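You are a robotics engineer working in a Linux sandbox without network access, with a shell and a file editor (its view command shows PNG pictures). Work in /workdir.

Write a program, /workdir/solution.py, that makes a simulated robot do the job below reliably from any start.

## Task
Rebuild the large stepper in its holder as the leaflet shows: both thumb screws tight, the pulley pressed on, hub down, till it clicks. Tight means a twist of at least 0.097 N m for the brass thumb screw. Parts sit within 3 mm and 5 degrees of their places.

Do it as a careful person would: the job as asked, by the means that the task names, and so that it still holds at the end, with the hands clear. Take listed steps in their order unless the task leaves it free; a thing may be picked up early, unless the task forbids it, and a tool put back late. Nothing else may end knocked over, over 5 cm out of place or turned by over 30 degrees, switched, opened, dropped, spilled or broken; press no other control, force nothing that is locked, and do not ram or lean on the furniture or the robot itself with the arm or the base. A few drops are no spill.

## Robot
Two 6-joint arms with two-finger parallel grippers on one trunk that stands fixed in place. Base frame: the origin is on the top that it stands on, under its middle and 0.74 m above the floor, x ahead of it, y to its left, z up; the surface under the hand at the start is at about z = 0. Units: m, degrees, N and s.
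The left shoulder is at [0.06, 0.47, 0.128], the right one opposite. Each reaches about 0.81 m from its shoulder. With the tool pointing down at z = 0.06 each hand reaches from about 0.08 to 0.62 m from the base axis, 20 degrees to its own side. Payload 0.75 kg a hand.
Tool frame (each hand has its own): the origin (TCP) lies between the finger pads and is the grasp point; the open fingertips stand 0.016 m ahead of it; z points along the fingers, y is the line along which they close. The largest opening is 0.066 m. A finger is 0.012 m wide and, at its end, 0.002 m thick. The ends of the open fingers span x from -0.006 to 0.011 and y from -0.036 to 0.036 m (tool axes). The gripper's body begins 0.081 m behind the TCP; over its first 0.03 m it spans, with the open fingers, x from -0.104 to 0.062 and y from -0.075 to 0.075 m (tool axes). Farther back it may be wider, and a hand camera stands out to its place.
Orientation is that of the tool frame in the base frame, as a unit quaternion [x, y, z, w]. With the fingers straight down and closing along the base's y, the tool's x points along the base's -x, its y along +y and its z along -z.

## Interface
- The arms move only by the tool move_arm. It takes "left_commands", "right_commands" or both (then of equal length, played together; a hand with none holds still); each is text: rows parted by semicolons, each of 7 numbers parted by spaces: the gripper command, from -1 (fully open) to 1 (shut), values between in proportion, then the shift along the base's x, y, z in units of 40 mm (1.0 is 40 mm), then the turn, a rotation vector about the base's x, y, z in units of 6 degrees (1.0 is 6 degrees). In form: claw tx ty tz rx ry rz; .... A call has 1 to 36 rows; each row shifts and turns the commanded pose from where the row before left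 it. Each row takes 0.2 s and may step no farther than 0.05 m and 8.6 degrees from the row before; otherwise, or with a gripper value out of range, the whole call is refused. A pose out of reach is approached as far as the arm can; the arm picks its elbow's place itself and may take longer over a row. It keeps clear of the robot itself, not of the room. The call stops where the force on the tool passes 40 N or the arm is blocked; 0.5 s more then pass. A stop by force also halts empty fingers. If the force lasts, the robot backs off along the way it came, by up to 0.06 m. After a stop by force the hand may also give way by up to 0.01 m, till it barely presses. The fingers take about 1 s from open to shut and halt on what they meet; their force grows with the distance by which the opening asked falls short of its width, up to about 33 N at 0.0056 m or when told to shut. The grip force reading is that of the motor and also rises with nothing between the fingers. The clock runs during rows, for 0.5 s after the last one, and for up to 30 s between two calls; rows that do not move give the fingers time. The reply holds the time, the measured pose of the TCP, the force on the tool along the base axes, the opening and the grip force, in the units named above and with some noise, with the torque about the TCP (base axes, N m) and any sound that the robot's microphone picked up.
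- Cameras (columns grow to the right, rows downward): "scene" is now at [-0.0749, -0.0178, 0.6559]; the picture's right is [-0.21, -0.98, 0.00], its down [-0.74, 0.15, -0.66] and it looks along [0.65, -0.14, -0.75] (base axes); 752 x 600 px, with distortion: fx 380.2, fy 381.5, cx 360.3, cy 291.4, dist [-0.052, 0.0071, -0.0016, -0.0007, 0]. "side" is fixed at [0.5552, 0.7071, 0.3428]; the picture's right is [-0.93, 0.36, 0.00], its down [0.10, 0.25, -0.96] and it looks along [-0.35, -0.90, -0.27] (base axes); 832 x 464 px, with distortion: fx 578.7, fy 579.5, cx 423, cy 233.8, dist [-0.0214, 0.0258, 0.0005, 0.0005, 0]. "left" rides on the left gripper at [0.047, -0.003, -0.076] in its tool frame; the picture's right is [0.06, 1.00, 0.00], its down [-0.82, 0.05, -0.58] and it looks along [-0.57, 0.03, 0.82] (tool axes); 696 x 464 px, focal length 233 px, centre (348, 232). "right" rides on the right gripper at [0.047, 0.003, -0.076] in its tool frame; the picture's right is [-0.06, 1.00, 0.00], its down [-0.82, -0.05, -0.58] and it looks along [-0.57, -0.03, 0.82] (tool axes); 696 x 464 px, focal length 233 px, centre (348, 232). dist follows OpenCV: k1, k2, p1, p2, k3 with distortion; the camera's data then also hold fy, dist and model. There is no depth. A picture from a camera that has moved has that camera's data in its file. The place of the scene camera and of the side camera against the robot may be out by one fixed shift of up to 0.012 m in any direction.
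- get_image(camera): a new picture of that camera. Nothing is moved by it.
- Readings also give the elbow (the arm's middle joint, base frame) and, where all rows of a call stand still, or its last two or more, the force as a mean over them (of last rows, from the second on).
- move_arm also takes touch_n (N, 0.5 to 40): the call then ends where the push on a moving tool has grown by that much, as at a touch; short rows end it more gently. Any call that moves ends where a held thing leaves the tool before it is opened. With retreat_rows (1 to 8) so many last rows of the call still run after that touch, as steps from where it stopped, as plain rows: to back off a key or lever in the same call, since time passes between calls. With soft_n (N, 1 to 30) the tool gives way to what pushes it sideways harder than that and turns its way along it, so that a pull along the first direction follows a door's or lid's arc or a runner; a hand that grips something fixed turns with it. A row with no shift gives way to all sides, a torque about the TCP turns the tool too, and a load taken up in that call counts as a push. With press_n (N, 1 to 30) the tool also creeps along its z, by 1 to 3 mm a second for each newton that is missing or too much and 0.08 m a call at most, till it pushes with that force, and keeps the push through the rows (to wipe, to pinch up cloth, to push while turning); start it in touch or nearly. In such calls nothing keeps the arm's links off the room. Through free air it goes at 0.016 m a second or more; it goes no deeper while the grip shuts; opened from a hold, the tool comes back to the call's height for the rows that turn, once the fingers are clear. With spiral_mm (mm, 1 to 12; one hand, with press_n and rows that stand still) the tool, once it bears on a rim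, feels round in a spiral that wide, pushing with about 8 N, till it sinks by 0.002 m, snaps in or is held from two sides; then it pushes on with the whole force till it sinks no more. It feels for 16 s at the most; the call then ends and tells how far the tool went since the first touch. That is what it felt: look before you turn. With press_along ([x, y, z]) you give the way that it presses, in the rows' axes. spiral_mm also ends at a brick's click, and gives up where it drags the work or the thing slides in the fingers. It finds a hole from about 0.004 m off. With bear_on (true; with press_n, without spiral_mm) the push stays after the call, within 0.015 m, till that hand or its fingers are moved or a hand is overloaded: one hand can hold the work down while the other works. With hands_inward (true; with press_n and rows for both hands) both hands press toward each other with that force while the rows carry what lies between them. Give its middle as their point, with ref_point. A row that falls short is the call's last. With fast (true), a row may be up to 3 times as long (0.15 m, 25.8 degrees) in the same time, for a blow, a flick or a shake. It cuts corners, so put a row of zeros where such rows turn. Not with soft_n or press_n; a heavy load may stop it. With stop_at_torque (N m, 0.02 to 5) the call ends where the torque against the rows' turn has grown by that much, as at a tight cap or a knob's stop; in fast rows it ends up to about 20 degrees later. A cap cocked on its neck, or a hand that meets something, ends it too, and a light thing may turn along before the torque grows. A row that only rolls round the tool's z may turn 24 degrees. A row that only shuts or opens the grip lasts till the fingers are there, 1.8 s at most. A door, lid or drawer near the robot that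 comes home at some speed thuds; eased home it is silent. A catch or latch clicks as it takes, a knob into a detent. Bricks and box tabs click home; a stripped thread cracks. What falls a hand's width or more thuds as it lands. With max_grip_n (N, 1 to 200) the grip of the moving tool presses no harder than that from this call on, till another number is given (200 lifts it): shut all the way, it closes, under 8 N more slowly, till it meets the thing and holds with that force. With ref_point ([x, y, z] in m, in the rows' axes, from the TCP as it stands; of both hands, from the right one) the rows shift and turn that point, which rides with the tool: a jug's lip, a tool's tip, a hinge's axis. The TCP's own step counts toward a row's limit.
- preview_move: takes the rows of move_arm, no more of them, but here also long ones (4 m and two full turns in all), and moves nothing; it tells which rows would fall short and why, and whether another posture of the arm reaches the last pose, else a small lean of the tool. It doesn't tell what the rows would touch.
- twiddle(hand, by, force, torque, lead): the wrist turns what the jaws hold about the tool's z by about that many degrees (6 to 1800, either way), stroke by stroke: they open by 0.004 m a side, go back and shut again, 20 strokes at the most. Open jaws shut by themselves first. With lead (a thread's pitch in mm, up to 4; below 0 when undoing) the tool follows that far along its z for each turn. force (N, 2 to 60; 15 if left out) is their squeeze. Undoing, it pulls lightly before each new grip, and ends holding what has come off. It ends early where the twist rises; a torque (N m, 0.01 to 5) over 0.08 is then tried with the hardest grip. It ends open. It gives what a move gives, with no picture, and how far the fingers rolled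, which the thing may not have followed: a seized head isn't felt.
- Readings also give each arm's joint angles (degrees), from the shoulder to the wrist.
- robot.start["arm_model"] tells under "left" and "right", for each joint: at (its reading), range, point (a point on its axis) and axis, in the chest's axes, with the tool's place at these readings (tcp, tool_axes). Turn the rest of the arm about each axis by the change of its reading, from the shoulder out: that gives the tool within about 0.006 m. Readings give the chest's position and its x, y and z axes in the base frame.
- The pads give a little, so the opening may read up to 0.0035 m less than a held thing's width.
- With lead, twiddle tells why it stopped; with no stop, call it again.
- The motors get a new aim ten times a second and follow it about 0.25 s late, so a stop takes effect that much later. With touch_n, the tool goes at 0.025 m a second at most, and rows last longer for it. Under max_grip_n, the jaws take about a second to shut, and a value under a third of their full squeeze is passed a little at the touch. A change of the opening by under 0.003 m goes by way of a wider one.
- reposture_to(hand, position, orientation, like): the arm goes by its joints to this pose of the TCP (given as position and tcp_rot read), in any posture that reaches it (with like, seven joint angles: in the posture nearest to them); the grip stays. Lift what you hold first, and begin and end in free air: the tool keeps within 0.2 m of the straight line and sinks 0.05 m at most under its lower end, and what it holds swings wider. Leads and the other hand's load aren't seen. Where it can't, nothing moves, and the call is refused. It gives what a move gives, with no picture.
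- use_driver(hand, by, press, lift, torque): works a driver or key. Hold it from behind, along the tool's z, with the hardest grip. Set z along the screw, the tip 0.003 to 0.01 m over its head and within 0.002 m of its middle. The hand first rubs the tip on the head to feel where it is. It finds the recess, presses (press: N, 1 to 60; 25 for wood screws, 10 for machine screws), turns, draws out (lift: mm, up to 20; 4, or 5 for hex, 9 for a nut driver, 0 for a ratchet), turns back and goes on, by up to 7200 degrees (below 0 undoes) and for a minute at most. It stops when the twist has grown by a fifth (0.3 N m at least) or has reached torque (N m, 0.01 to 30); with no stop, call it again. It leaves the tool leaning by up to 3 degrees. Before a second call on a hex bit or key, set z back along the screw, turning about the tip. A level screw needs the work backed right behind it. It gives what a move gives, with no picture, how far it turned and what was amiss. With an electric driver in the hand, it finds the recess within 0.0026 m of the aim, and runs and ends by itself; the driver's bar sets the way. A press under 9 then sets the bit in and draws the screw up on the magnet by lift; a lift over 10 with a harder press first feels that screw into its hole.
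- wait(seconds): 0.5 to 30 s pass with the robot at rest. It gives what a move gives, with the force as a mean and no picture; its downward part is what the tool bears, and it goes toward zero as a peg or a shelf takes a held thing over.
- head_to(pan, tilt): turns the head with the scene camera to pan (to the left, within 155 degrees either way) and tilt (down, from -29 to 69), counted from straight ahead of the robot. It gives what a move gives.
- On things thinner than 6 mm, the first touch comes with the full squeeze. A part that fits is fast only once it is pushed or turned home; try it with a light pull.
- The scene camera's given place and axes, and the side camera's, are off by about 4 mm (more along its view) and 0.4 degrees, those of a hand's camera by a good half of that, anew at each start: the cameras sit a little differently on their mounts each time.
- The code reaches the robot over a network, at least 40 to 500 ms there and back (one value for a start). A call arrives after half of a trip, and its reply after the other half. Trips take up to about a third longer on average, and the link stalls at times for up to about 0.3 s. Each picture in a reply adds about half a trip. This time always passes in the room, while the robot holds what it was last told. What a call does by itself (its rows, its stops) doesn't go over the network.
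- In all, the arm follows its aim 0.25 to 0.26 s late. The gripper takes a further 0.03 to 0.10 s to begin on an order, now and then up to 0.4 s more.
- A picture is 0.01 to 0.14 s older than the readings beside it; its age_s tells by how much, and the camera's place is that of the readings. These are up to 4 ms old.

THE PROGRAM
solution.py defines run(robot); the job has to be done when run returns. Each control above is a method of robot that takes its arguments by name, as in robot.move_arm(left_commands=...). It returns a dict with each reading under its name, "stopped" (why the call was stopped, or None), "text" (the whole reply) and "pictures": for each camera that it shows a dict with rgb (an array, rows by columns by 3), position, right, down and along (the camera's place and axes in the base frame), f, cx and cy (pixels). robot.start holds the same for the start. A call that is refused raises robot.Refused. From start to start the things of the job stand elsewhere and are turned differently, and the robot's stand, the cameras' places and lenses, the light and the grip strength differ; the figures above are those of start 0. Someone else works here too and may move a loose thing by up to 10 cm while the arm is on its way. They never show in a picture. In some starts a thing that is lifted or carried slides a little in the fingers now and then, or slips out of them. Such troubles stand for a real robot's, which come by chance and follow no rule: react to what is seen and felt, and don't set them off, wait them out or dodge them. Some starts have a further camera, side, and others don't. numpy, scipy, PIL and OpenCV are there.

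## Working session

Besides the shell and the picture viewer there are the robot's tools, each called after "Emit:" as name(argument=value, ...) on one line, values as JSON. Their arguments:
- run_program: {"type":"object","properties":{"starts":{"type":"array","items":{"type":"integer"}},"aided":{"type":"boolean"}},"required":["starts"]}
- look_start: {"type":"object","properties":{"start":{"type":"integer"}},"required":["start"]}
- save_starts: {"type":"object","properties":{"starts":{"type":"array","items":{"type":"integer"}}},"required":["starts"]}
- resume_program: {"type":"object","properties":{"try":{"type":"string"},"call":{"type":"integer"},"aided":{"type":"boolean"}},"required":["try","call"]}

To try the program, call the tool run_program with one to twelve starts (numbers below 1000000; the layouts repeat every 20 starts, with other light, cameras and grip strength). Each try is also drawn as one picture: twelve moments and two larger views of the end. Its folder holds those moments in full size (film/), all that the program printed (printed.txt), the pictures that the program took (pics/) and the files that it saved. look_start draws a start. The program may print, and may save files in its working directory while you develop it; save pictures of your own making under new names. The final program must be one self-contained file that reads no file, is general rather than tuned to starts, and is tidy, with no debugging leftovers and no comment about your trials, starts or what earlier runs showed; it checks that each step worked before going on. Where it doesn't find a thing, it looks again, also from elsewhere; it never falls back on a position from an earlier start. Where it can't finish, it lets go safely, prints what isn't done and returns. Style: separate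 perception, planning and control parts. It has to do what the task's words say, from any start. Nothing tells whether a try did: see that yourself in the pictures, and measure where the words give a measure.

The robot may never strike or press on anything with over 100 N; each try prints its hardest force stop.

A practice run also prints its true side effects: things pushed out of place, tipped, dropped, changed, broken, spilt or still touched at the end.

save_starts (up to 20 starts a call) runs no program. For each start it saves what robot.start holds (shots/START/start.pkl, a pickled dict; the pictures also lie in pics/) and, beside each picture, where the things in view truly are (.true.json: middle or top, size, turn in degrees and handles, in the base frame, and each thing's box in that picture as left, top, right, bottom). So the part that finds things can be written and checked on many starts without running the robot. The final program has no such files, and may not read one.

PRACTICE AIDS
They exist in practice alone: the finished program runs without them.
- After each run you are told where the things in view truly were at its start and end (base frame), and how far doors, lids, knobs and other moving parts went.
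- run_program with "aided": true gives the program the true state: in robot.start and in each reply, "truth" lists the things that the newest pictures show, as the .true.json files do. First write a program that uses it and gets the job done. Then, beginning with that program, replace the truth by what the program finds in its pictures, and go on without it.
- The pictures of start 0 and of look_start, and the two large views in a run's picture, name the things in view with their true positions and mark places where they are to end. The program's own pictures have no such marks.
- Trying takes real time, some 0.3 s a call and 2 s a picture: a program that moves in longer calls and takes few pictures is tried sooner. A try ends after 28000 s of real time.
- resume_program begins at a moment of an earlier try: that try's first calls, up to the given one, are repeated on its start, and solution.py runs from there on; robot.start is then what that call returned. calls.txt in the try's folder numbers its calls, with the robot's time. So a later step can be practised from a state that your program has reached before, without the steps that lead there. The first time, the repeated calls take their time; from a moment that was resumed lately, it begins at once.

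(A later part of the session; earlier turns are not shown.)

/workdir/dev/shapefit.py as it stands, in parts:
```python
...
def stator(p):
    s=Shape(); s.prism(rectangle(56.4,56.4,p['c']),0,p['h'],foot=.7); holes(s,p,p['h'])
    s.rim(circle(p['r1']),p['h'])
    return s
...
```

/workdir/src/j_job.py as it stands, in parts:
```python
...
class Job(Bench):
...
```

View /workdir/runs/038_start818/film.png

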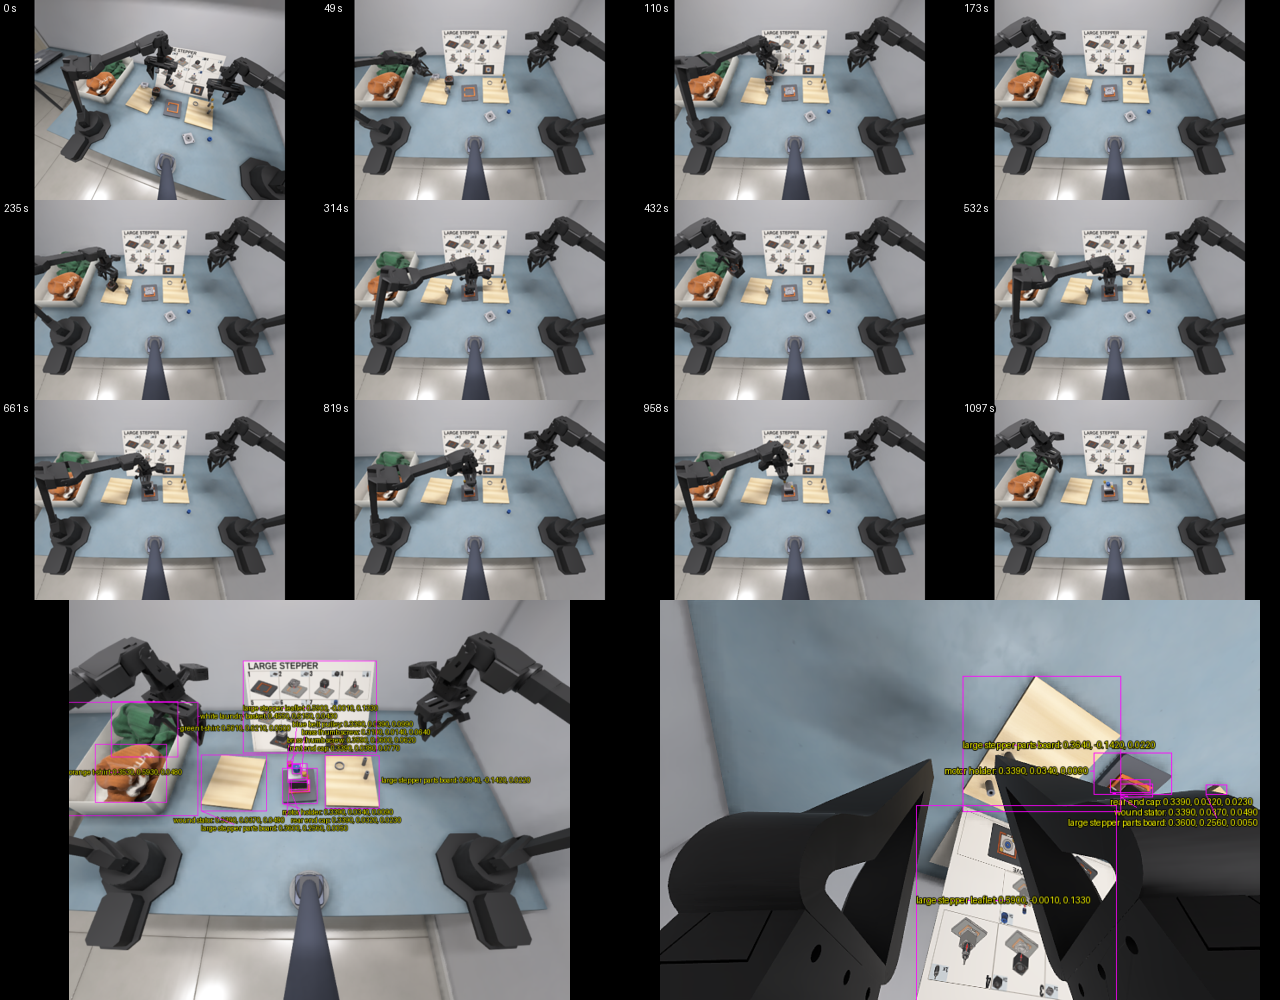

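```bash
cd /workdir && cat src/b_shapes.py; cat build.py; cat dev/hooks.py
```

```text
# =============================================================================
# Shapes of the things. Sizes are written in mm; z is a part's axis, from its foot.
# =============================================================================
def circle(radius, centre=(0, 0), count=40):
    """An outline: points, counter-clockwise, and their outward normals."""
    a = (np.arange(count) + 0.5) * 2 * np.pi / count
    normals = np.c_[np.cos(a), np.sin(a)]
    return normals * radius + centre, normals


def rectangle(width, depth, corner=0.0, centre=(0, 0), count=14):
    points, normals = [], []
    half = np.array([width, depth]) / 2 - corner
    for side in range(4):
        normal = np.round([np.cos(side * np.pi / 2), np.sin(side * np.pi / 2)])
        along = np.array([-normal[1], normal[0]])
        for s in (np.arange(count) + 0.5) * 2 / count - 1:
            points.append((normal + along * s) * half + normal * corner)
            normals.append(normal)
        for a in np.array([15, 45, 75] if corner else []) * DEG:
            outward = normal * np.cos(a) + along * np.sin(a)
            points.append((normal + along) * half + outward * corner)
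            normals.append(outward)
    return np.array(points) + centre, np.array(normals)


@dataclass
class Edges:
    """Points on the edges that a camera should see, in a shape's frame."""
    points: np.ndarray
    tangents: np.ndarray
    outward: np.ndarray     # for the rim of a dark hole the way out of it, else zero
    weights: np.ndarray
    curve: np.ndarray       # which edge each point belongs to

    def __getitem__(self, keep):
        return Edges(*(values[keep] for values in vars(self).values()))


class Shape:
    """A rigid thing made of convex bodies, with the edges that show in pictures."""

    def __init__(self):
        self.curves, self.walls, self.blocks, self.skin = [], [], [], []

    def line(self, start, end, count=12, weight=1.0):
        start, end = np.array(start) * MM, np.array(end) * MM
        points = start + np.outer((np.arange(count) + 0.5) / count, end - start)
        self.curves.append((points, np.tile(unit(end - start), (count, 1)), 0 * points, np.full(count, weight)))

    def rim(self, outline, z, weight=1.0, dark=False):
        points, normals = outline
        zero = np.zeros(len(points))
        self.curves.append((np.c_[points, zero + z] * MM, np.c_[-normals[:, 1], normals[:, 0], zero],
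                            np.c_[normals, zero] * dark, zero + weight))

    def solid(self, corners, faces=None):
        """A convex body that hides what is behind it."""
        corners = np.array(corners) * MM
        faces = ConvexHull(corners).equations[:, :3] if faces is None else faces
        faces = np.unique(np.round(faces, 3), axis=0)
        self.blocks.append(np.c_[faces, (corners @ faces.T).max(axis=0)])
        self.skin.append(corners)

    def block(self, outline, low, high):
        points, normals = outline
        self.solid(np.vstack([np.c_[points, np.full(len(points), z)] for z in (low, high)]),
                   np.vstack([np.c_[normals, np.zeros(len(normals))], Z, -Z]))

    def prism(self, outline, low, high, top=1.0, foot=1.0, wall=1.0):
        """A block with its upper rim, lower rim and sides as edges of the given weights."""
        self.block(outline, low, high)
        for z, weight in ((high, top), (low, foot)):
            if weight:
                self.rim(outline, z, weight)
        if wall:
            count = int(np.clip((high - low) / 2, 3, 16))
            heights = low + (high - low) * (np.arange(count) + 0.5) / count
            self.walls.append((outline[0] * MM, outline[1], heights * MM, wall))

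    def edges(self, eye):
        """All edges as seen from the point eye, the outlines of round sides included."""
        curves = list(self.curves)
        for points, normals, heights, weight in self.walls:
            facing = ((eye[:2] - points) * normals).sum(axis=1)
            following = np.roll(facing, -1)
            for side in (facing > 0) & (following <= 0), (facing <= 0) & (following > 0):
                i = int(np.argmax(side))
                share = facing[i] / (facing[i] - following[i]) if side[i] else 0.0
                foot = points[i] + share * (points[(i + 1) % len(points)] - points[i])
                line = np.c_[np.tile(foot, (len(heights), 1)), heights]
                curves.append((line, np.tile(Z, (len(heights), 1)), 0 * line, np.full(len(heights), weight * side[i])))
        numbers = np.repeat(np.arange(len(curves)), [len(c[0]) for c in curves])
        return Edges(*(np.concatenate(column) for column in zip(*curves)), numbers)

    def hides(self, points, eye, margin):
        """Which points lie behind the shape, grown by margin, as seen from eye."""
        hidden = np.zeros(len(points), bool)
        for planes in self.blocks:
            near = planes[:, :3] @ eye - planes[:, 3] - margin
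            far = points @ planes[:, :3].T - planes[:, 3] - margin
            crossing = near / np.where(np.abs(near - far) < 1e-12, 1e-12, near - far)
            enter = np.where(near > 0, np.where(far < 0, crossing, 2.0), 0.0).max(axis=1)
            leave = np.where((near <= 0) & (far > 0), crossing, 1.0).min(axis=1)
            hidden |= enter < leave
        return hidden


MOTOR_WIDTH = 56.4
SCREW_HOLES = ((21.65, 21.65), (-21.65, -21.65))
ROTOR_LENGTH = 56.5     # over both bearings
FINGERTIP = 16.7    # ahead of the TCP
FULL_OPENING = 66 * MM
BOARD_HEIGHT = 9 * MM


def holder_shape():
    shape = Shape()
    plate, top, outer, inner, chamfer, gap = 11.6, 16.2, 36.1, 29.3, 30.3, 11.1
    shape.prism(rectangle(130, 110, 4.6, count=22), 0, plate - 0.2, foot=0.5, wall=0)
    wall, middle, stub = outer - inner, (outer + inner) / 2, (outer + gap) / 2
    for width, depth, centre in ((wall, 2 * outer, (middle, 0)), (wall, 2 * outer, (-middle, 0)),
                                 (2 * outer, wall, (0, middle)), (outer - gap, wall, (stub, -middle)),
                                 (outer - gap, wall, (-stub, -middle))):
        shape.block(rectangle(width, depth, centre=centre, count=2), plate, top)
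    for half, z, weight in ((outer, top, 1), (outer, plate, 1), (inner, plate, 1), (chamfer, top, 0.5)):
        corners = [(gap, -half), (half, -half), (half, half), (-half, half), (-half, -half), (-gap, -half)]
        for a, b, count in zip(corners, corners[1:], (6, 18, 18, 18, 6)):
            shape.line((*a, z), (*b, z), count, weight)
    for x, z in itertools.product((gap, -gap), (plate, top)):
        shape.line((x, -inner, z), (x, -outer, z), 2, 0.5)
    return shape


def housing_shape(low, high):
    """The square body that both caps and the stator have, with its two screw holes."""
    shape = Shape()
    shape.prism(rectangle(MOTOR_WIDTH, MOTOR_WIDTH, 5), low, high, foot=0.6)
    for hole, z in itertools.product(SCREW_HOLES, (low, high)):
        shape.rim(circle(2.85, hole, 16), z, 2, dark=True)
    return shape


def rear_cap_shape():
    shape = housing_shape(0, 16)
    for radius, z, weight in ((24.7, 17.6, 0.5), (21, 18.6, 0.5), (13.3, 16, 1)):
        shape.rim(circle(radius), z, weight)
    shape.prism(rectangle(18.2, 7, centre=(0, -MOTOR_WIDTH / 2 - 3.5), count=5), 3.6, 9.5, top=2, foot=0.5, wall=0)
    return shape


def stator_shape():
    shape = housing_shape(0.3, 40)
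    for z in 0.3, 40:
        shape.rim(circle(25), z)
    return shape


def front_cap_shape():
    shape = housing_shape(2.5, 18.4)
    shape.prism(circle(19), 18.4, 20.15, top=0.7, foot=0, wall=0)
    shape.rim(circle(5.65, count=20), 20.15, dark=True)
    for radius, z, weight in ((24.7, 0.9, 0.5), (21, 0, 0.5), (13.3, 2.5, 1)):
        shape.rim(circle(radius), z, weight)
    return shape


def rotor_shape():
    shape = Shape()
    for radius, low, high in ((12.8, 0, 8), (16, 13.9, 44.3), (12.8, 48.7, 56.5), (5.15, 56.5, 67.7), (3.15, 67.7, 85)):
        shape.prism(circle(radius, count=32 if radius > 6 else 20), low, high)
    for radius in 11, 6.8:
        shape.rim(circle(radius, count=24), ROTOR_LENGTH)
    return shape


def pulley_shape():
    shape = Shape()
    shape.prism(circle(10.8), 0, 8.8)
    shape.prism(circle(9.4), 8.8, 17.6, top=0, foot=0, wall=0.3)
    shape.prism(circle(10.8), 17.6, 18.6, foot=0, wall=0)
    for z in 0, 18.6:
        shape.rim(circle(3.35, count=20), z, dark=True)
    return shape


def screw_shape(in_sleeve=False):
    shape = Shape()
    if in_sleeve:
        shape.prism(circle(6.9, count=16), 0, 34, foot=0.5)
    shape.prism(circle(2.43, count=12), 34 * in_sleeve, 62, top=0, foot=2 * (not in_sleeve))
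    shape.prism(circle(5, count=16), 62, 67, top=0)
    shape.prism(circle(7.27, count=24), 67, 79, top=0)
    shape.rim(circle(7.1, count=24), 79)
    return shape


def sleeve_shape():
    shape = Shape()
    shape.prism(circle(6.9, count=16), 0, 34)
    return shape


def finger_section(opening, side, back):
    """The corners (mm, tool frame) of a finger's cross-section, that far back from its tip."""
    across = opening / MM / 2 + np.array([0.101 * back - 0.12, 0.473 * back + 1.38])
    return np.array([(x, side * y, FINGERTIP - back) for x in (-1.77 - 0.362 * back, 8.15 + 0.19 * back) for y in across])


def fingers_shape(opening):
    shape = Shape()
    for side in (1, -1):
        far_inner, far_outer, near_inner, near_outer = np.moveaxis(
            [finger_section(opening, side, back) for back in (0, 3, 30, 55, 75)], 1, 0)
        shape.line(far_inner[0], near_inner[0] - X, 8, 2)
        shape.line(far_inner[1], far_inner[3], 30)
        shape.line(near_outer[1], near_outer[2], 24)
        shape.solid(np.vstack([finger_section(opening, side, back) for back in (0, 62)]))
        root = finger_section(opening, side, 75)
        shape.solid([(x, y, z) for x in (-30, 33) for y in root[:2, 1] for z in (-47, -80)])
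    return shape


@dataclass(frozen=True, eq=False)
class Kind:
    """What is known of a sort of part beforehand. Lengths in mm."""
    name: str
    shape: Shape
    height: float
    symmetry: int           # how many times it looks the same in one turn; 0 for a round part
    waist: float            # the height of its bulk's middle
    girth: float            # and its width there
    seat: float = 0.0       # how high its foot lies in the finished motor, over the holder's foot
    gates: tuple = ()       # the heights over its seat at which it has to enter something
    play: float = 0.0       # how far off the middle of its seat it may sit
    width: float = 0.0      # across which the fingers take it from above
    grip: tuple = ()        # the lowest and highest point of the side that they take then
    mass: float = 0.0       # kg, roughly

    def middle(self, T):
        return carry(T, Z * self.waist * MM)

    @property
    def end_for_end(self):
        """The turn that leaves its bulk where it is, with the other end up."""
        return pose(Z * 2 * self.waist * MM) @ turn(X * np.pi)

    def alike(self, A, B):
        """Whether two poses are about the same. Which end of a round part is which isn't told by its outline."""
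        off = inverse(A) @ B
        if not self.symmetry:
            return abs(off[2, 2]) > np.cos(30 * DEG)
        return tilt_of(off) < 30 * DEG and abs(wrap(yaw_of(off), 2 * np.pi / self.symmetry)) < 30 * DEG

    def rest(self, tipped=0.0):
        """Its pose on a level floor with its middle over the origin, when tipped about its y by a multiple of 90 degrees."""
        height = abs(np.sin(tipped)) * self.girth / 2 + np.cos(tipped) * (self.waist - self.height * (np.cos(tipped) < 0))
        if self is SCREW:
            tipped *= 0.953     # its point lies on the floor too
        return pose(Z * height * MM) @ turn(Y * tipped) @ pose(-Z * self.waist * MM)

    def on_table(self, point, yaw, tipped=0.0):
        """A resting pose with its middle over a point, between the table's height and a board's."""
        return standing(*point[:2], (self is not HOLDER) * BOARD_HEIGHT / 2, yaw) @ self.rest(tipped)

    def resting_doubt(self, T, across_mm, yaw_deg):
        """How far it may be from T, when it rests about so somewhere on the table."""
        lean = 0.05 if self is HOLDER else 7 if self.symmetry or tilt_of(T) > 45 * DEG else 2
        level = adjoint(pose(Z * self.waist * MM, T[:3, :3].T))
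        return level @ spread((across_mm, across_mm, 0.05 if self is HOLDER else 4.5), (lean, lean, yaw_deg)) @ level.T


HOLDER = Kind("holder", holder_shape(), 17, 1, 15, 72)
REAR_CAP = Kind("rear end cap", rear_cap_shape(), 18.5, 1, 8, MOTOR_WIDTH,
                seat=12, gates=(4.8,), play=0.7, width=MOTOR_WIDTH, grip=(7.5, 16), mass=0.09)
STATOR = Kind("stator", stator_shape(), 40, 2, 20.15, MOTOR_WIDTH,
              seat=28, gates=(2.5,), play=0.2, width=MOTOR_WIDTH, grip=(24, 40), mass=0.48)
ROTOR = Kind("rotor", rotor_shape(), 85, 0, 28.65, 32,
             seat=21, gates=(47, 30.6, 7), play=0.2, width=10.2, grip=(59.5, 67.5), mass=0.18)
FRONT_CAP = Kind("front end cap", front_cap_shape(), 20, 2, 10.45, MOTOR_WIDTH,
                 seat=65.5, gates=(40.5, 12, 2.5), play=0.2, width=MOTOR_WIDTH, grip=(8, 18), mass=0.09)
SCREW = Kind("thumb screw", screw_shape(), 79, 0, 73, 14.6,
             seat=22, gates=(62, 46, 6), play=0.3, width=14.6, grip=(69, 79), mass=0.03)
PULLEY = Kind("pulley", pulley_shape(), 18.6, 0, 9.3, 21.6,
              seat=88.4, gates=(17.8,), play=0.1, width=21.6, grip=(4, 18.6), mass=0.02)
SLEEVED_SCREW, SLEEVE = screw_shape(in_sleeve=True), sleeve_shape()
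import sys,glob,base64,zlib
mode=sys.argv[1] if len(sys.argv)>1 else 'dev'
parts=[open(f).read() for f in sorted(glob.glob('/workdir/src/*.py'))]
if mode!='final': parts=[p.replace('        best = int(np.argmax(merits))\n','        best = int(np.argmax(merits)); self.merits = merits\n') for p in parts]; parts.append(open('/workdir/dev/hooks.py').read())
for f in sys.argv[2:]: parts.append('\nRESUME=%r\n'%base64.b64encode(zlib.compress(open(f,'rb').read())).decode() if f.endswith('.pkl') else open(f).read())
open('/workdir/solution.py','w').write(''.join(parts)); compile(''.join(parts),'s','exec'); print('built',mode,sum(p.count('\n') for p in parts),'lines')

# ---------------- dev hooks (never in the final file) ----------------
import pickle, time, traceback, functools, io, base64, zlib
np.set_printoptions(precision=2, suppress=True, linewidth=220)
U6 = np.r_[[MM]*3, [DEG]*3]
OUT = open('trace.txt', 'w'); RESUME = None
class Rec:
    def __init__(s, robot):
        s._r = robot; s.start = robot.start; s.Refused = robot.Refused; s.log = []; s.truth = {}; s.t = 0; s.dbg = []
        s._note('start', {}, robot.start)
    def _note(s, name, kw, r):
        n = len(s.log); e = dict(r); e['pictures'] = {}
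        for c, p in r['pictures'].items():
            e['pictures'][c] = {k: v for k, v in p.items() if k != 'rgb'}
            if SAVE: cv2.imwrite('im%03d_%s.png' % (n, c), np.asarray(p['rgb'])[..., ::-1])
        e['call'] = name; e['kw'] = kw; s.log.append(e); s.t = r.get('t', s.t)
        if r.get('truth'):
            s.truth = {}
            for t in r['truth']: s.truth.setdefault(t['name'], []).append(t)
        if r.get('stopped'): say('STOP', r['stopped'][:250])
        extra = [l for l in r.get('text', '').split('\n') if l and not l.startswith(('t:', 'left', 'right', 'chest', 'head', 'truth', 'stopped'))]
        extra += [l for l in r.get('text', '').split('\n') if l.startswith(('left ', 'right ')) and 'joints allow' not in l]
        if extra and name != 'get_image' and name != 'start': say('TEXT', extra)
    def __getattr__(s, name):
        if name.startswith('__'): raise AttributeError(name)
        def f(**kw):
            r = getattr(s._r, name)(**kw); s._note(name, kw, r); return r
        return f
REC = None; SAVE = True; JOB = None
def say(*a): print('[%3d %4.0f]' % ((len(REC.log) - 1, REC.t) if REC else (0, 0)), *a, flush=True, file=OUT)
def hook(cls, name, before=None, after=None):
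    if not hasattr(cls, name): return
    f = getattr(cls, name)
    @functools.wraps(f)
    def g(*a, **k):
        if before: before(*a, **k)
        r = f(*a, **k)
        if after: after(r, *a, **k)
        return r
    setattr(cls, name, g)
def off_seat(thing, T):
    rel = inverse(JOB.seat(thing)) @ T; y = yaw_of(rel)
    return to_twist(rel @ turn(-Z * (np.round(y / np.pi) * np.pi if thing.kind.symmetry else y))) / U6
def _acc(eyes, hand, thing, fit):
    seen = hand.camera().inverse() @ thing.estimate()
    rel = ''
    try:
        e = off_seat(thing, hand.camera().T @ fit.T)
        if np.linalg.norm(e[:2]) < 20: rel = ' seat%s' % np.round(e, 1)
    except Exception: pass
    if fit.visible > 0: say('   %s %-13s sup %.2f vis %3.0f sur %.1f %s d%s%s' % (hand.name[0], thing.kind.name, fit.support, fit.visible, fit.surprise, 'ok ' if merit(fit) >= Eyes.CONVINCING else 'meh' if merit(fit) >= Eyes.PASSABLE and fit.visible > 40 else 'BAD', np.round(to_twist(inverse(seen.T) @ fit.T) / U6, 1), rel))
    REC.dbg.append(dict(n=len(REC.log) - 1, cam=hand.name, kind=thing.kind.name, T=fit.T, prior=seen.T, cov=eyes.belief.covariance(seen), sup=fit.support, tool=inverse(hand.camera().T) @ hand.T, opening=hand.opening,
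                        others=[(o.kind.name, inverse(hand.camera().T) @ o.T) for o in eyes.things if o.found and o is not thing]))
hook(Eyes, 'accept', before=_acc)
def _sent(r, arm, *a, **k):
    say(' move %s pos %s lag %s F %s open %.1f' % (arm.hand.name[0], np.round(arm.hand.T[:3, 3] * 1e3, 1), (arm.linkage.solve(arm.aim) - arm.hand.angles) / DEG, arm.reading('contact_force'), arm.hand.opening * 1e3))
hook(Arm, 'send', after=_sent)
def _followed(r, arm, targets, still=1, **k):
    step = still * MM; G = arm.hand.pose_for(targets[-1]); T = arm.hand.T; b = unit((G[:3, 3] - arm.linkage.shoulder) * [1, 1, 0]); d = (carry(T, Z * .017) - carry(G, Z * .017)) / MM
    say('  miss %s step %.0f free %d rad %.1f tan %.1f z %.1f turn %.2f' % (arm.hand.name[0], step / MM, k.get('free', True), d @ b, d @ np.cross(Z, b), d[2], np.linalg.norm(rotation_vector(T @ inverse(G))) / DEG))
hook(Arm, 'follow_angles', after=_followed)
hook(Arm, 'roll', after=lambda r, arm, angle, *a, **k: say('ROLL %.0f twist %.3f lag %s pos %s open %.1f grip %.1f F %s' % (angle / DEG, -float(arm.reading('wrist_torque') @ arm.hand.T[:3, 2]), (arm.linkage.solve(arm.aim) - arm.hand.angles) / DEG, np.round(arm.hand.T[:3, 3] * 1e3, 1), arm.hand.opening * 1e3, arm.reading('grasp_force'), arm.reading('contact_force'))))
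def _pick(job, thing, p):
    say('PICK', thing.kind.name, p.hand.name, 'at', np.round(thing.T[:3, 3] * 1e3), 'tilt %.0f slant %.0f/%.0f cost %.2f' % (tilt_of(thing.T) / DEG, slant(thing.T @ p.grip.T) / DEG, slant(p.grip.T) / DEG, p.cost), np.round(p.hand.angles_for(thing.T @ p.grip.T) / DEG))
hook(Bench, 'pick', before=_pick)
hook(Survey, 'take', after=lambda r, sv, thing, found, camera: say('SURVEY', thing.kind.name, np.round(thing.middle * 1e3), 'tilt %.0f yaw %.0f score %.2f guises %d' % (tilt_of(thing.T) / DEG, yaw_of(thing.T) / DEG, found[0].score, len(thing.guises))))
hook(Survey, 'from_head', after=lambda r, sv, pan: say('HEAD', pan, 'leaflet', sv.leaflet and (np.round(sv.leaflet.T[:2, 3], 3), round(yaw_of(sv.leaflet.T) / DEG)), 'places', len(sv.places), 'clutter', len(sv.clutter)))
hook(Eyes, 'identify', after=lambda r, eyes, hand, thing, margin: say('IDENT', thing.kind.name, r, thing.identified, np.round(thing.middle * 1e3), 'tilt %.0f yaw %.0f' % (tilt_of(thing.T) / DEG, yaw_of(thing.T) / DEG), getattr(eyes, 'merits', '')))
hook(Job, 'firm_turn', after=lambda r, job, hand, screw, stance: say('FIRM %s free %.3f height %.1f tilt %.0f' % (np.round(r, 2).tolist(), np.median(job.free_twists[hand] or [0]), job.height(screw), stance[1] / DEG)))
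hook(Bench, 'put_down', after=lambda r, job, hand, thing: say('PUT', thing.kind.name, np.round(thing.middle * 1e3), 'tilt %.1f' % (tilt_of(thing.T) / DEG)))
hook(Job, 'lower', after=lambda r, job, hand, thing, goal, *a, **k: say('LOWER', thing.kind.name, 'to', np.round(off_seat(thing, goal)[:3], 1), 'got', np.round(off_seat(thing, thing.T), 1)))
hook(Job, 'settle', before=lambda job, thing, *a, **k: say('SETTLE', thing.kind.name, np.round(off_seat(thing, thing.T), 1)))
for _c in (Bench, Job):
    for _n in [n for n in vars(_c) if n in ('install', 'inspect', 'set_in', 'let_go', 'tighten', 'press_home', 'put_down', 'recover', 'shift', 'find', 'check_motor', 'doubt', 'wind_up', 'review', 'straighten')]:
        hook(_c, _n, before=lambda *a, _n=_n, **k: say('==', _n, [x.kind.name for x in a if isinstance(x, Thing)]))
hook(Eyes, 'rocked', after=lambda r, eyes, hand, holder, foot, top: say('ROCKED', r, np.round(off_seat(foot, foot.T), 1)))
hook(Trouble, '__init__', before=lambda t, *a: say('TROUBLE', *a))
class _P(pickle.Pickler):
    def persistent_id(s, o):
        if o is REC: return 'REC'
        if o is REC.start: return 'START'
        if isinstance(o, (type, Kind)): return next((k for k, v in globals().items() if v is o), None)
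class _U(pickle.Unpickler):
    def persistent_load(s, k): return REC.start if k == 'START' else globals()[k]
def _check(job, *a):
    with open('check%03d.pkl' % (len(REC.log) - 1), 'wb') as f: _P(f).dump({k: v for k, v in vars(job).items() if k != 'setbacks'})
hook(Job, 'attempt', before=_check)
_attempt = Job.attempt
def _loud(job, method, *a):
    def m(*a):
        try: method(*a)
        except Trouble: raise
        except Exception: say('CRASH', traceback.format_exc()); print('CRASH', traceback.format_exc()[-500:]); raise
    return _attempt(job, m, *a)
Job.attempt = _loud
_init = Job.__init__
def _new(job, robot):
    global JOB; JOB = job
    if RESUME: vars(job).update(_U(io.BytesIO(zlib.decompress(base64.b64decode(RESUME)))).load()); job.setbacks = Counter(); [vars(t).setdefault('doubts', 0) for t in job.things]; [setattr(t, 'shape', SLEEVED_SCREW if len(t.shape.skin) > len(t.kind.shape.skin) else t.kind.shape) for t in job.things]
    else: _init(job, robot)
Job.__init__ = _new
_run = run
def run(robot):
    global REC
    REC = Rec(robot); t0 = time.time()
    try: _run(REC)
    except Exception: say(traceback.format_exc()); print(traceback.format_exc()[-600:])
    finally:
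        if SAVE: pickle.dump((REC.log, REC.dbg), open('log.pkl', 'wb'))
        for h in JOB.hands: say(h.name, 'offsets', JOB.belief.values[h.name, 'offsets'] / DEG, 'slack', JOB.arms[h].slack.state[6:] / DEG)
        print('END left %d twists %s calls %d robot %.0f s real %.0f s cpu %.0f s' % (len(JOB.steps_left()), np.round(list(JOB.twists.values()), 3).tolist(), len(REC.log), REC.t, time.time() - t0, time.process_time()))
```

```bash
cd /workdir && cat src/f_survey.py; ls dev
```

```text
# =============================================================================
# Perception, part 4: finding the things anywhere on the table
# =============================================================================
# Against the table top's colour: brightness, red over blue, green over both; then how far each varies.
PAINTS = {"table": ((-0.05, 0.0, 0.0), (0.35, 0.045, 0.02)), "wood": ((0.05, 0.46, 0.02), (0.35, 0.12, 0.025)),
          "paper": ((0.32, 0.23, -0.02), (0.12, 0.04, 0.02)), "silver": ((0.1, 0.15, -0.045), (0.3, 0.045, 0.02)),
          "steel": ((-0.5, 0.13, -0.045), (0.3, 0.06, 0.025)), "black": ((-1.2, 0.15, -0.04), (0.3, 0.2, 0.06)),
          "copper": ((-0.85, 0.6, -0.05), (0.35, 0.2, 0.05)), "orange": ((-0.2, 1.1, -0.03), (0.35, 0.25, 0.05)),
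          "brass": ((-0.3, 1.05, 0.19), (0.5, 0.3, 0.07)), "blue": ((-0.7, -0.75, -0.06), (0.5, 0.25, 0.06))}
RUDDY, BRIGHT, DULL = ("copper", "orange"), ("silver", "paper", "steel"), ("steel", "black", "silver")


def patch(radii, heights):
    return np.array([(*point, z) for z in heights for radius in radii for point in circle(radius, count=12)[0]]) * MM


def frame_patch():
    points = rectangle(65.4, 65.4, count=8)[0]
    return np.c_[points, np.full(len(points), 15.5)][(points[:, 1] > -32) | (np.abs(points[:, 0]) > 13)] * MM


# Points of each kind, the paints that show there and their usual share. A kind is spotted by its first entry.
COATS = {HOLDER: [(frame_patch(), RUDDY, 0.8), (patch([3], [14]) - Y * 32.7 * MM, DULL, 0.8)],
         STATOR: [(patch([19, 22], [37]), RUDDY, 0.35), (patch([11, 24], [20, 38]), RUDDY + ("black",), 0.8)],
         REAR_CAP: [(patch([12, 24], [15]), BRIGHT, 0.9)],
         FRONT_CAP: [(patch([12, 24], [17]), BRIGHT, 0.9)],
         ROTOR: [(patch([5, 11], [17, 29, 41]), DULL, 0.9)],
         SCREW: [(patch([2, 4], [70, 76]), ("brass",), 0.7)],
         PULLEY: [(patch([3, 7], [6, 14]), ("blue",), 0.8)]}


@dataclass
class Leaflet:
    """The leaflet leans back from its foot. T lies in the middle of the foot, with x pointing back."""
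    T: np.ndarray
    WIDTH, LEAN = 0.43, 36 * DEG

    def clearance(self, points):
        behind, aside, height = np.moveaxis(carry(inverse(self.T), points), -1, 0)
        return np.maximum(height * np.sin(self.LEAN) - behind * np.cos(self.LEAN), np.abs(aside) - self.WIDTH / 2 - 0.02)


class Chart:
    """The paints in a picture, which can be looked up at any place over the table."""
    CELL = 3 * MM
    GRID = np.stack(np.meshgrid(np.arange(-0.048, 0.68, CELL), np.arange(-0.46, 0.46, CELL), 0.0, indexing="ij"), axis=-1)[:, :, 0]

    def __init__(self, view, camera):
        self.view, self.to_camera = view, inverse(camera)
        red, green, blue = np.moveaxis(np.log(cv2.GaussianBlur(view.rgb, (0, 0), 0.7) + 8), 2, 0)
        tones = np.dstack([(red + green + blue) / 3, red - blue, green - (red + blue) / 2])
        pixels = self.pixels(self.GRID[36:176:2, 20:-20:2])
        top = view.sample(tones, pixels)[view.holds(pixels)]
        top = top[top[:, 0] > np.percentile(top[:, 0], 90) - 0.6]
        tones -= np.median(top[top[:, 1] < np.percentile(top[:, 1], 15) + 0.07], axis=0)
        odds = {name: (1 + (((tones - np.float32(mean)) / np.float32(deviation)) ** 2).sum(axis=2) / 6) ** -4.5
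                for name, (mean, deviation) in PAINTS.items()}
        total = sum(odds.values()) + 1e-6
        self.tones, self.paints = tones, {name: value / total for name, value in odds.items()}

    def pixels(self, points):
        return self.view.project(carry(self.to_camera, points))

    def share(self, paints, points):
        """How much of these paints shows at a grid of points."""
        pixels = self.pixels(points)
        return sum(self.view.sample(self.paints[name], pixels) for name in paints) * self.view.holds(pixels, 0)

    def coat(self, kind, T):
        """How well the paints fit a kind at that pose, from 0 to 1."""
        return np.prod([min(1.0, self.share(paints, carry(T, points)[None]).mean() / usual) ** 0.5
                        for points, paints, usual in COATS[kind]])

    def explain(self, shape, T, paints):
        """Fades a thing's paints where it stands, so that they aren't taken for something else."""
        covered = np.zeros(self.view.size[::-1], np.uint8)
        for corners in shape.skin:
            outline = np.round(np.clip(self.pixels(carry(T, corners)), -4000, 4000)).astype(np.int32)
            cv2.fillConvexPoly(covered, cv2.convexHull(outline), 1)
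        for name in set(paints):
            self.paints[name][cv2.dilate(covered, np.ones((3, 3))) > 0] *= 0.3

    def fade_unchanged(self, earlier):
        """Fades all paints where an earlier chart of the same view looks the same."""
        near = np.ones((3, 3))
        change = np.maximum(self.tones - cv2.dilate(earlier.tones, near), cv2.erode(earlier.tones, near) - self.tones).max(axis=2)
        changed = cv2.dilate(np.clip(change / 0.1 - 0.6, 0, 1), np.ones((5, 5)))
        for paint in self.paints.values():
            paint *= 0.35 + 0.65 * changed

    def spots(self, kind, height, allowed):
        """Where, at that height, the kind's paint shows, the most marked place first."""
        grid, size = self.GRID + Z * height, 2 * int(kind.girth * 0.45 * MM / self.CELL) + 1
        shown = self.share(COATS[kind][0][1], grid)
        score = cv2.blur(shown, (size, size)) - 0.75 * cv2.blur(shown, (2 * size + 3, 2 * size + 3))
        peaks = (score >= cv2.dilate(score, np.ones((size + 4, size + 4)))) & (score > 0.05) & allowed
        return grid[peaks][np.argsort(-score[peaks])]

    def leaflet(self):
        """The longest straight line with paper behind it and none before it."""
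        best, grid = (-np.inf,), self.GRID[36:] + X * 0.1
        for yaw in np.arange(-20, 20.1, 1.5) * DEG:
            T = standing(0.37, 0, 0, yaw) @ pose(-X * 0.37)
            paper = self.share(("paper", "silver"), carry(T, grid))
            step = cv2.filter2D(paper, -1, np.r_[-np.ones(5), 0, np.ones(5)][:, None] / 5)
            row = int(np.argmax(step.sum(axis=1)))
            if step[row].sum() > best[0]:
                best = step[row].sum(), T, row, paper[row:row + 20].max(axis=0, initial=0) * (step[row] > 0.3)
        length, T, row, shown = best
        covered = np.convolve(shown > 0.4, np.ones(int(Leaflet.WIDTH / self.CELL)), "same")
        middle = grid[row, covered > covered.max() - 1.5].mean(axis=0)
        return Leaflet(T @ pose(middle)) if length * self.CELL > 0.12 else None

    def free_places(self, allowed):
        """Places on the bare table or a bare board, each with the room round it."""
        places = []
        for paint, height in ("table", 0.0), ("wood", BOARD_HEIGHT):
            grid = self.GRID + Z * height
            bare = (cv2.blur(self.share((paint,), grid), (3, 3)) > 0.5) & allowed
            room = cv2.distanceTransform(np.pad(bare, 1).astype(np.uint8), cv2.DIST_L2, 5)[1:-1, 1:-1] * self.CELL
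            places += [entry for entry in zip(grid[::12, ::12].reshape(-1, 3), room[::12, ::12].ravel()) if entry[1] > 0.025]
        return places

    def clutter(self, height=0.09):
        """The upper corners of whatever large stands beside the work."""
        covered = (self.share(("table", "wood"), self.GRID) < 0.3) & (np.abs(self.GRID[..., 1]) > 0.385)
        outlines = cv2.findContours(covered.astype(np.uint8), cv2.RETR_EXTERNAL, cv2.CHAIN_APPROX_SIMPLE)[0]
        return [self.GRID[outline[:, 0, 1], outline[:, 0, 0]] + Z * height for outline in outlines
                if cv2.contourArea(outline) * self.CELL ** 2 > 15e-4]


@dataclass
class Sighting:
    kind: Kind
    shape: Shape
    T: np.ndarray
    support: float          # by the picture's edges
    score: float = 0.0      # with its paints and earlier disappointments weighed in

    @property
    def middle(self):
        return self.kind.middle(self.T)

    def near(self, point, distance):
        return np.linalg.norm((self.middle - point)[:2]) < distance


def sightings(chart, kind, allowed, screens, strayed):
    """Every place in a picture where a kind might stand or lie. One that has strayed is looked for more widely."""
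    view, camera, found = chart.view, inverse(chart.to_camera), []
    reach = min(16.0, 0.35 * kind.girth) * MM
    for tipped in (0.0,) if kind is HOLDER or (kind.symmetry and not strayed) else (0.0, np.pi / 2):
        shape = SLEEVED_SCREW if kind is SCREW and not tipped else kind.shape
        yaws = np.arange(0, 360, 12) if tipped else np.arange(0, 360 // kind.symmetry, 8) if kind.symmetry else np.zeros(1)
        height = carry(kind.on_table((0, 0), 0, tipped), COATS[kind][0][0])[:, 2].mean()
        for spot in chart.spots(kind, height, allowed)[:9 if strayed else 5]:
            priors = [kind.on_table(spot, yaw * DEG, tipped) for yaw in yaws]
            tried = [(*search_shifts(view, shape, chart.to_camera @ prior, reach, screens, 1.0 + 0.5 * bool(kind.symmetry)), prior)
                     for prior in priors]
            tried.sort(key=lambda entry: -entry[0] - 0.5 * chart.coat(kind, camera @ entry[1]))
            for _, start, prior in tried[:6 if tipped else 3]:
                fit = fit_edges(view, shape, chart.to_camera @ prior, kind.resting_doubt(prior, 12, 8), start, screens, (3, 2.5))
                usual = 0.85 if tipped else 1.0
                found.append(Sighting(kind, shape, camera @ fit.T, usual * (fit.support - 0.004 * fit.surprise ** 2)))
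    return found


class Survey:
    """Finds roughly where the loose things are, in pictures of the whole table."""
    SURE, LIKELY = 0.62, 0.35       # the scores that replace a belief, and that start one
    ORDER = (HOLDER, STATOR, REAR_CAP, FRONT_CAP, PULLEY, SCREW, ROTOR)

    def __init__(self, robot, belief, things):
        self.robot, self.belief, self.things = robot, belief, things
        self.leaflet, self.places, self.clutter, self.refuted = None, [], [], []
        self.pan, self.first_charts = None, {}
        belief.put("head", np.eye(4), spread(7, 0.4))     # the scene camera's error

    def allowed(self, beside_trunk=False):
        """The cells of a chart that the arms can work at."""
        x, y, _ = np.moveaxis(Chart.GRID, -1, 0)
        return (((x > 0.08) | beside_trunk) & (x < 0.62) & (np.abs(y) < 0.43) & (np.hypot(x, y) > 0.08)
                & (np.hypot(x - 0.06, np.abs(y) - 0.47) > 0.15) & (self.leaflet.clearance(Chart.GRID) > 0))

    def from_head(self, pan):
        """One picture of the scene camera. It has to show the leaflet, which bounds the work."""
        if pan != self.pan:
            self.robot.head_to(pan=pan, tilt=58)
            self.belief.loosen("head", spread(1.5, 0.1))
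            self.pan = pan
        view = View(self.robot.get_image(camera="scene")["pictures"]["scene"])
        camera = self.belief.exact(view.place) @ self.belief.get("head")
        chart = Chart(view, camera.T)
        self.leaflet = self.leaflet or chart.leaflet()
        if self.leaflet:
            self.places, self.clutter = chart.free_places(self.allowed()), chart.clutter()
            self.search(chart, camera, [], self.first_charts.get(pan))
            self.first_charts.setdefault(pan, chart)

    def from_hand(self, view, hand):
        chart, fingers = Chart(view, hand.camera().T), fingers_shape(hand.opening)
        chart.explain(fingers, hand.T, PAINTS)
        self.search(chart, hand.camera(), [(fingers, chart.to_camera @ hand.T, 0.8 * MM)])

    def refute(self, thing):
        """A close look didn't show the thing where it was believed to be."""
        self.refuted.append((thing.kind, thing.middle))
        thing.lose()

    def search(self, chart, camera, screens, earlier=None):
        """Goes through the things, the known and the plain ones first. Each explains its part of the picture."""
        def explain(thing):
            paints = [name for _, names, _ in COATS[thing.kind] for name in names] + list(DULL) * (thing.kind is not PULLEY)
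            chart.explain(thing.shape, thing.T, RUDDY if thing.kind is HOLDER and strayed else paints)
            placed.append(thing)

        def seen(kind):
            if kind not in cache:
                cache[kind] = sightings(chart, kind, self.allowed(kind in strayed), screens, kind in strayed)
            return self.ranked(cache[kind], chart, placed)
        placed, cache = [], {}
        sought = sorted((thing for thing in self.things if not (thing.identified or thing.parent)),
                        key=lambda thing: (thing.kind is not HOLDER and not thing.found, self.ORDER.index(thing.kind)))
        strayed = [thing.kind for thing in sought if thing.strayed and not thing.found]
        for thing in self.things:
            if thing not in sought:
                explain(thing)
        for thing in sought:
            if earlier and thing.strayed and not thing.found:
                chart.fade_unchanged(earlier)
                earlier = None
            found = seen(thing.kind)
            if thing.kind is REAR_CAP and any(other.kind is FRONT_CAP and other not in placed for other in sought):
                alike = seen(FRONT_CAP)
                found.sort(key=lambda mine: -mine.score - max([other.score for other in alike if not other.near(mine.middle, 0.04)],
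                                                              default=0.0))
            if found and found[0].score > (self.SURE if thing.found else self.LIKELY):
                self.take(thing, found, camera)
            if thing.found:
                explain(thing)

    def ranked(self, found, chart, placed):
        """Those of the sightings whose place is still free, the likeliest first."""
        for sighting in found:
            letdowns = sum(kind is sighting.kind and sighting.near(point, 0.015) for kind, point in self.refuted)
            sighting.score = sighting.support * chart.coat(sighting.kind, sighting.T) * 0.75 ** letdowns
        return sorted((sighting for sighting in found
                       if not any(sighting.near(other.middle, 0.35 * (other.kind.girth + sighting.kind.girth) * MM)
                                  for other in placed if not (other.kind is HOLDER or other.held))),
                      key=lambda sighting: -sighting.score)

    def take(self, thing, found, camera):
        """Believes the first sighting. For a round part, those of its other ways to rest there are kept as guises."""
        kind, best, T = thing.kind, found[0], found[0].T
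        lying = tilt_of(T) > 45 * DEG
        prior = kind.on_table(best.middle, np.arctan2(T[1, 2], T[0, 2]) if lying else yaw_of(T), lying * np.pi / 2)
        thing.shape = best.shape
        thing.set_loose(prior, kind.resting_doubt(prior, 60, 30 if kind.symmetry or lying else 0.1))
        sight = unit(T[:3, :3].T @ (best.middle - camera.T[:3, 3]))
        error = spread(1.5, 1.0 if kind is HOLDER else (8, 8, 3) if kind.symmetry else (4, 4, 90))
        error[:3, :3] += np.outer(sight, sight) * (40 * MM) ** 2
        middle = pose(Z * kind.waist * MM)
        self.belief.update(camera.inverse() @ thing.estimate() @ middle, inverse(camera.T) @ T @ middle, np.linalg.inv(error))
        others = [best]
        for other in found if not kind.symmetry else ():
            distinct = all(angle_between(other.T[:3, 2], known.T[:3, 2]) > 30 * DEG for known in others)
            if distinct and other.near(best.middle, kind.height * MM) and other.score > 0.6 * best.score:
                others.append(other)
        thing.guises = [(other.shape, inverse(T) @ other.T) for other in others[1:4]]
__pycache__
base.py
bias.py
bundle.py
chg.py
creep.py
curves.py
dropdbg.py
drops.py
droptest.py
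dropview.py
e1.py
e2.py
e3.py
e4.py
ed.py
err.pkl
err.py
err2.py
fing.py
fing2.py
fing3.py
fit3.py
fliptest.py
hooks.py
idtest.py
jit.py
kin.py
lagfit.py
lagfit2.py
lastpic.py
leaftest.py
lib.py
mont.py
ov0.py
paint.py
past.py
pecks.py
plantest.py
pul.py
quant.py
ramp.py
ramp2.py
resttest.py
rise.py
rottest.py
scr.py
screwfit.py
sdbg.py
seated_stats.py
shapefit.py
show.py
stest.py
t1.py
t10.py
t2.py
t3.py
t4.py
t5.py
t6.py
t7.py
t8.py
t9.py
tau.py
tau2.py
truth_survey.py
tw2.py
twist_stats.py
twtest.py
x.py
x_collect.py
x_drop.py
x_inj.py
x_lib.py
x_prep.py
x_probe.py
x_tight.py
zoom.py
```

```bash
cd /workdir && cat > dev/x_first.py <<'E'

# dev: stop once the rear cap is seated and the stator has been tried
_steps = Job.next_step
def _short(job):
    return None if job.stator.seated or job.stator.tries else _steps(job)
Job.next_step = _short
E
python build.py dev dev/x_first.py
```

```text
built dev 2559 lines
```

Emit:
run_program(starts=[818])

```text
start 818: the program ran to its end; ended at 153 s after 107 calls; force stops 0; side effects: none; picture: runs/039_start818/film.png
truly, at the start (base frame, m): motor holder middle [0.339, 0.034, 0.009], turned -176.0 degrees; rear end cap middle [0.472, 0.288, 0.018], turned -80.0 degrees; wound stator middle [0.428, 0.178, 0.029], turned 93.0 degrees; toothed rotor middle [0.332, 0.177, 0.052], turned 4.0 degrees; front end cap middle [0.165, -0.091, 0.01], turned 29.0 degrees; brass thumb screw middle [0.429, -0.195, 0.049], turned -91.0 degrees; brass thumb screw middle [0.369, -0.194, 0.049], turned -91.0 degrees; blue belt pulley middle [0.197, -0.21, 0.009], turned -149.0 degrees; large stepper parts board middle [0.365, -0.142, 0.022], turned -91.0 degrees; large stepper parts board middle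 [0.36, 0.256, 0.005], turned -97.0 degrees; large stepper leaflet middle [0.59, -0.001, 0.133], turned -90.0 degrees
truly, at the end (base frame, m): motor holder middle [0.339, 0.034, 0.009], turned -176.0 degrees; rear end cap middle [0.339, 0.031, 0.023], turned 4.0 degrees; wound stator middle [0.2, 0.257, 0.02], turned 29.0 degrees; toothed rotor middle [0.332, 0.177, 0.052], turned 4.0 degrees; front end cap middle [0.165, -0.091, 0.01], turned 29.0 degrees; brass thumb screw middle [0.429, -0.195, 0.049], turned -91.0 degrees; brass thumb screw middle [0.369, -0.194, 0.049], turned -91.0 degrees; blue belt pulley middle [0.197, -0.21, 0.009], turned -149.0 degrees; large stepper parts board middle [0.36, 0.256, 0.005], turned -97.0 degrees; large stepper parts board middle [0.365, -0.142, 0.022], turned -91.0 degrees; orange t-shirt middle [0.353, 0.593, 0.048], its own corners (two of the hem, then the upper outer ends) [[0.447, 0.601, 0.008], [0.342, 0.573, 0.006], [0.433, 0.722, 0.016], [0.422, 0.533, 0.005]], the middle of its top edge [0.242, 0.625, 0.009], 12% lying open; white laundry basket middle [0.455, 0.615, 0.043], turned -90.0 degrees; large stepper leaflet middle [0.59, -0.001, 0.133], turned -90.0 degrees
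Trouble: the stator doesn't go in
Not done: install the stator.
Not done: install the rotor.
Not done: install the front end cap.
Not done: install the thumb screw.
Not done: install the thumb screw.
Not done: tighten the thumb screw.
Not done: tighten the thumb screw.
Not done: install the pulley.
END left 8 twists [] calls 108 robot 153 s real 287 s cpu 19 s
```

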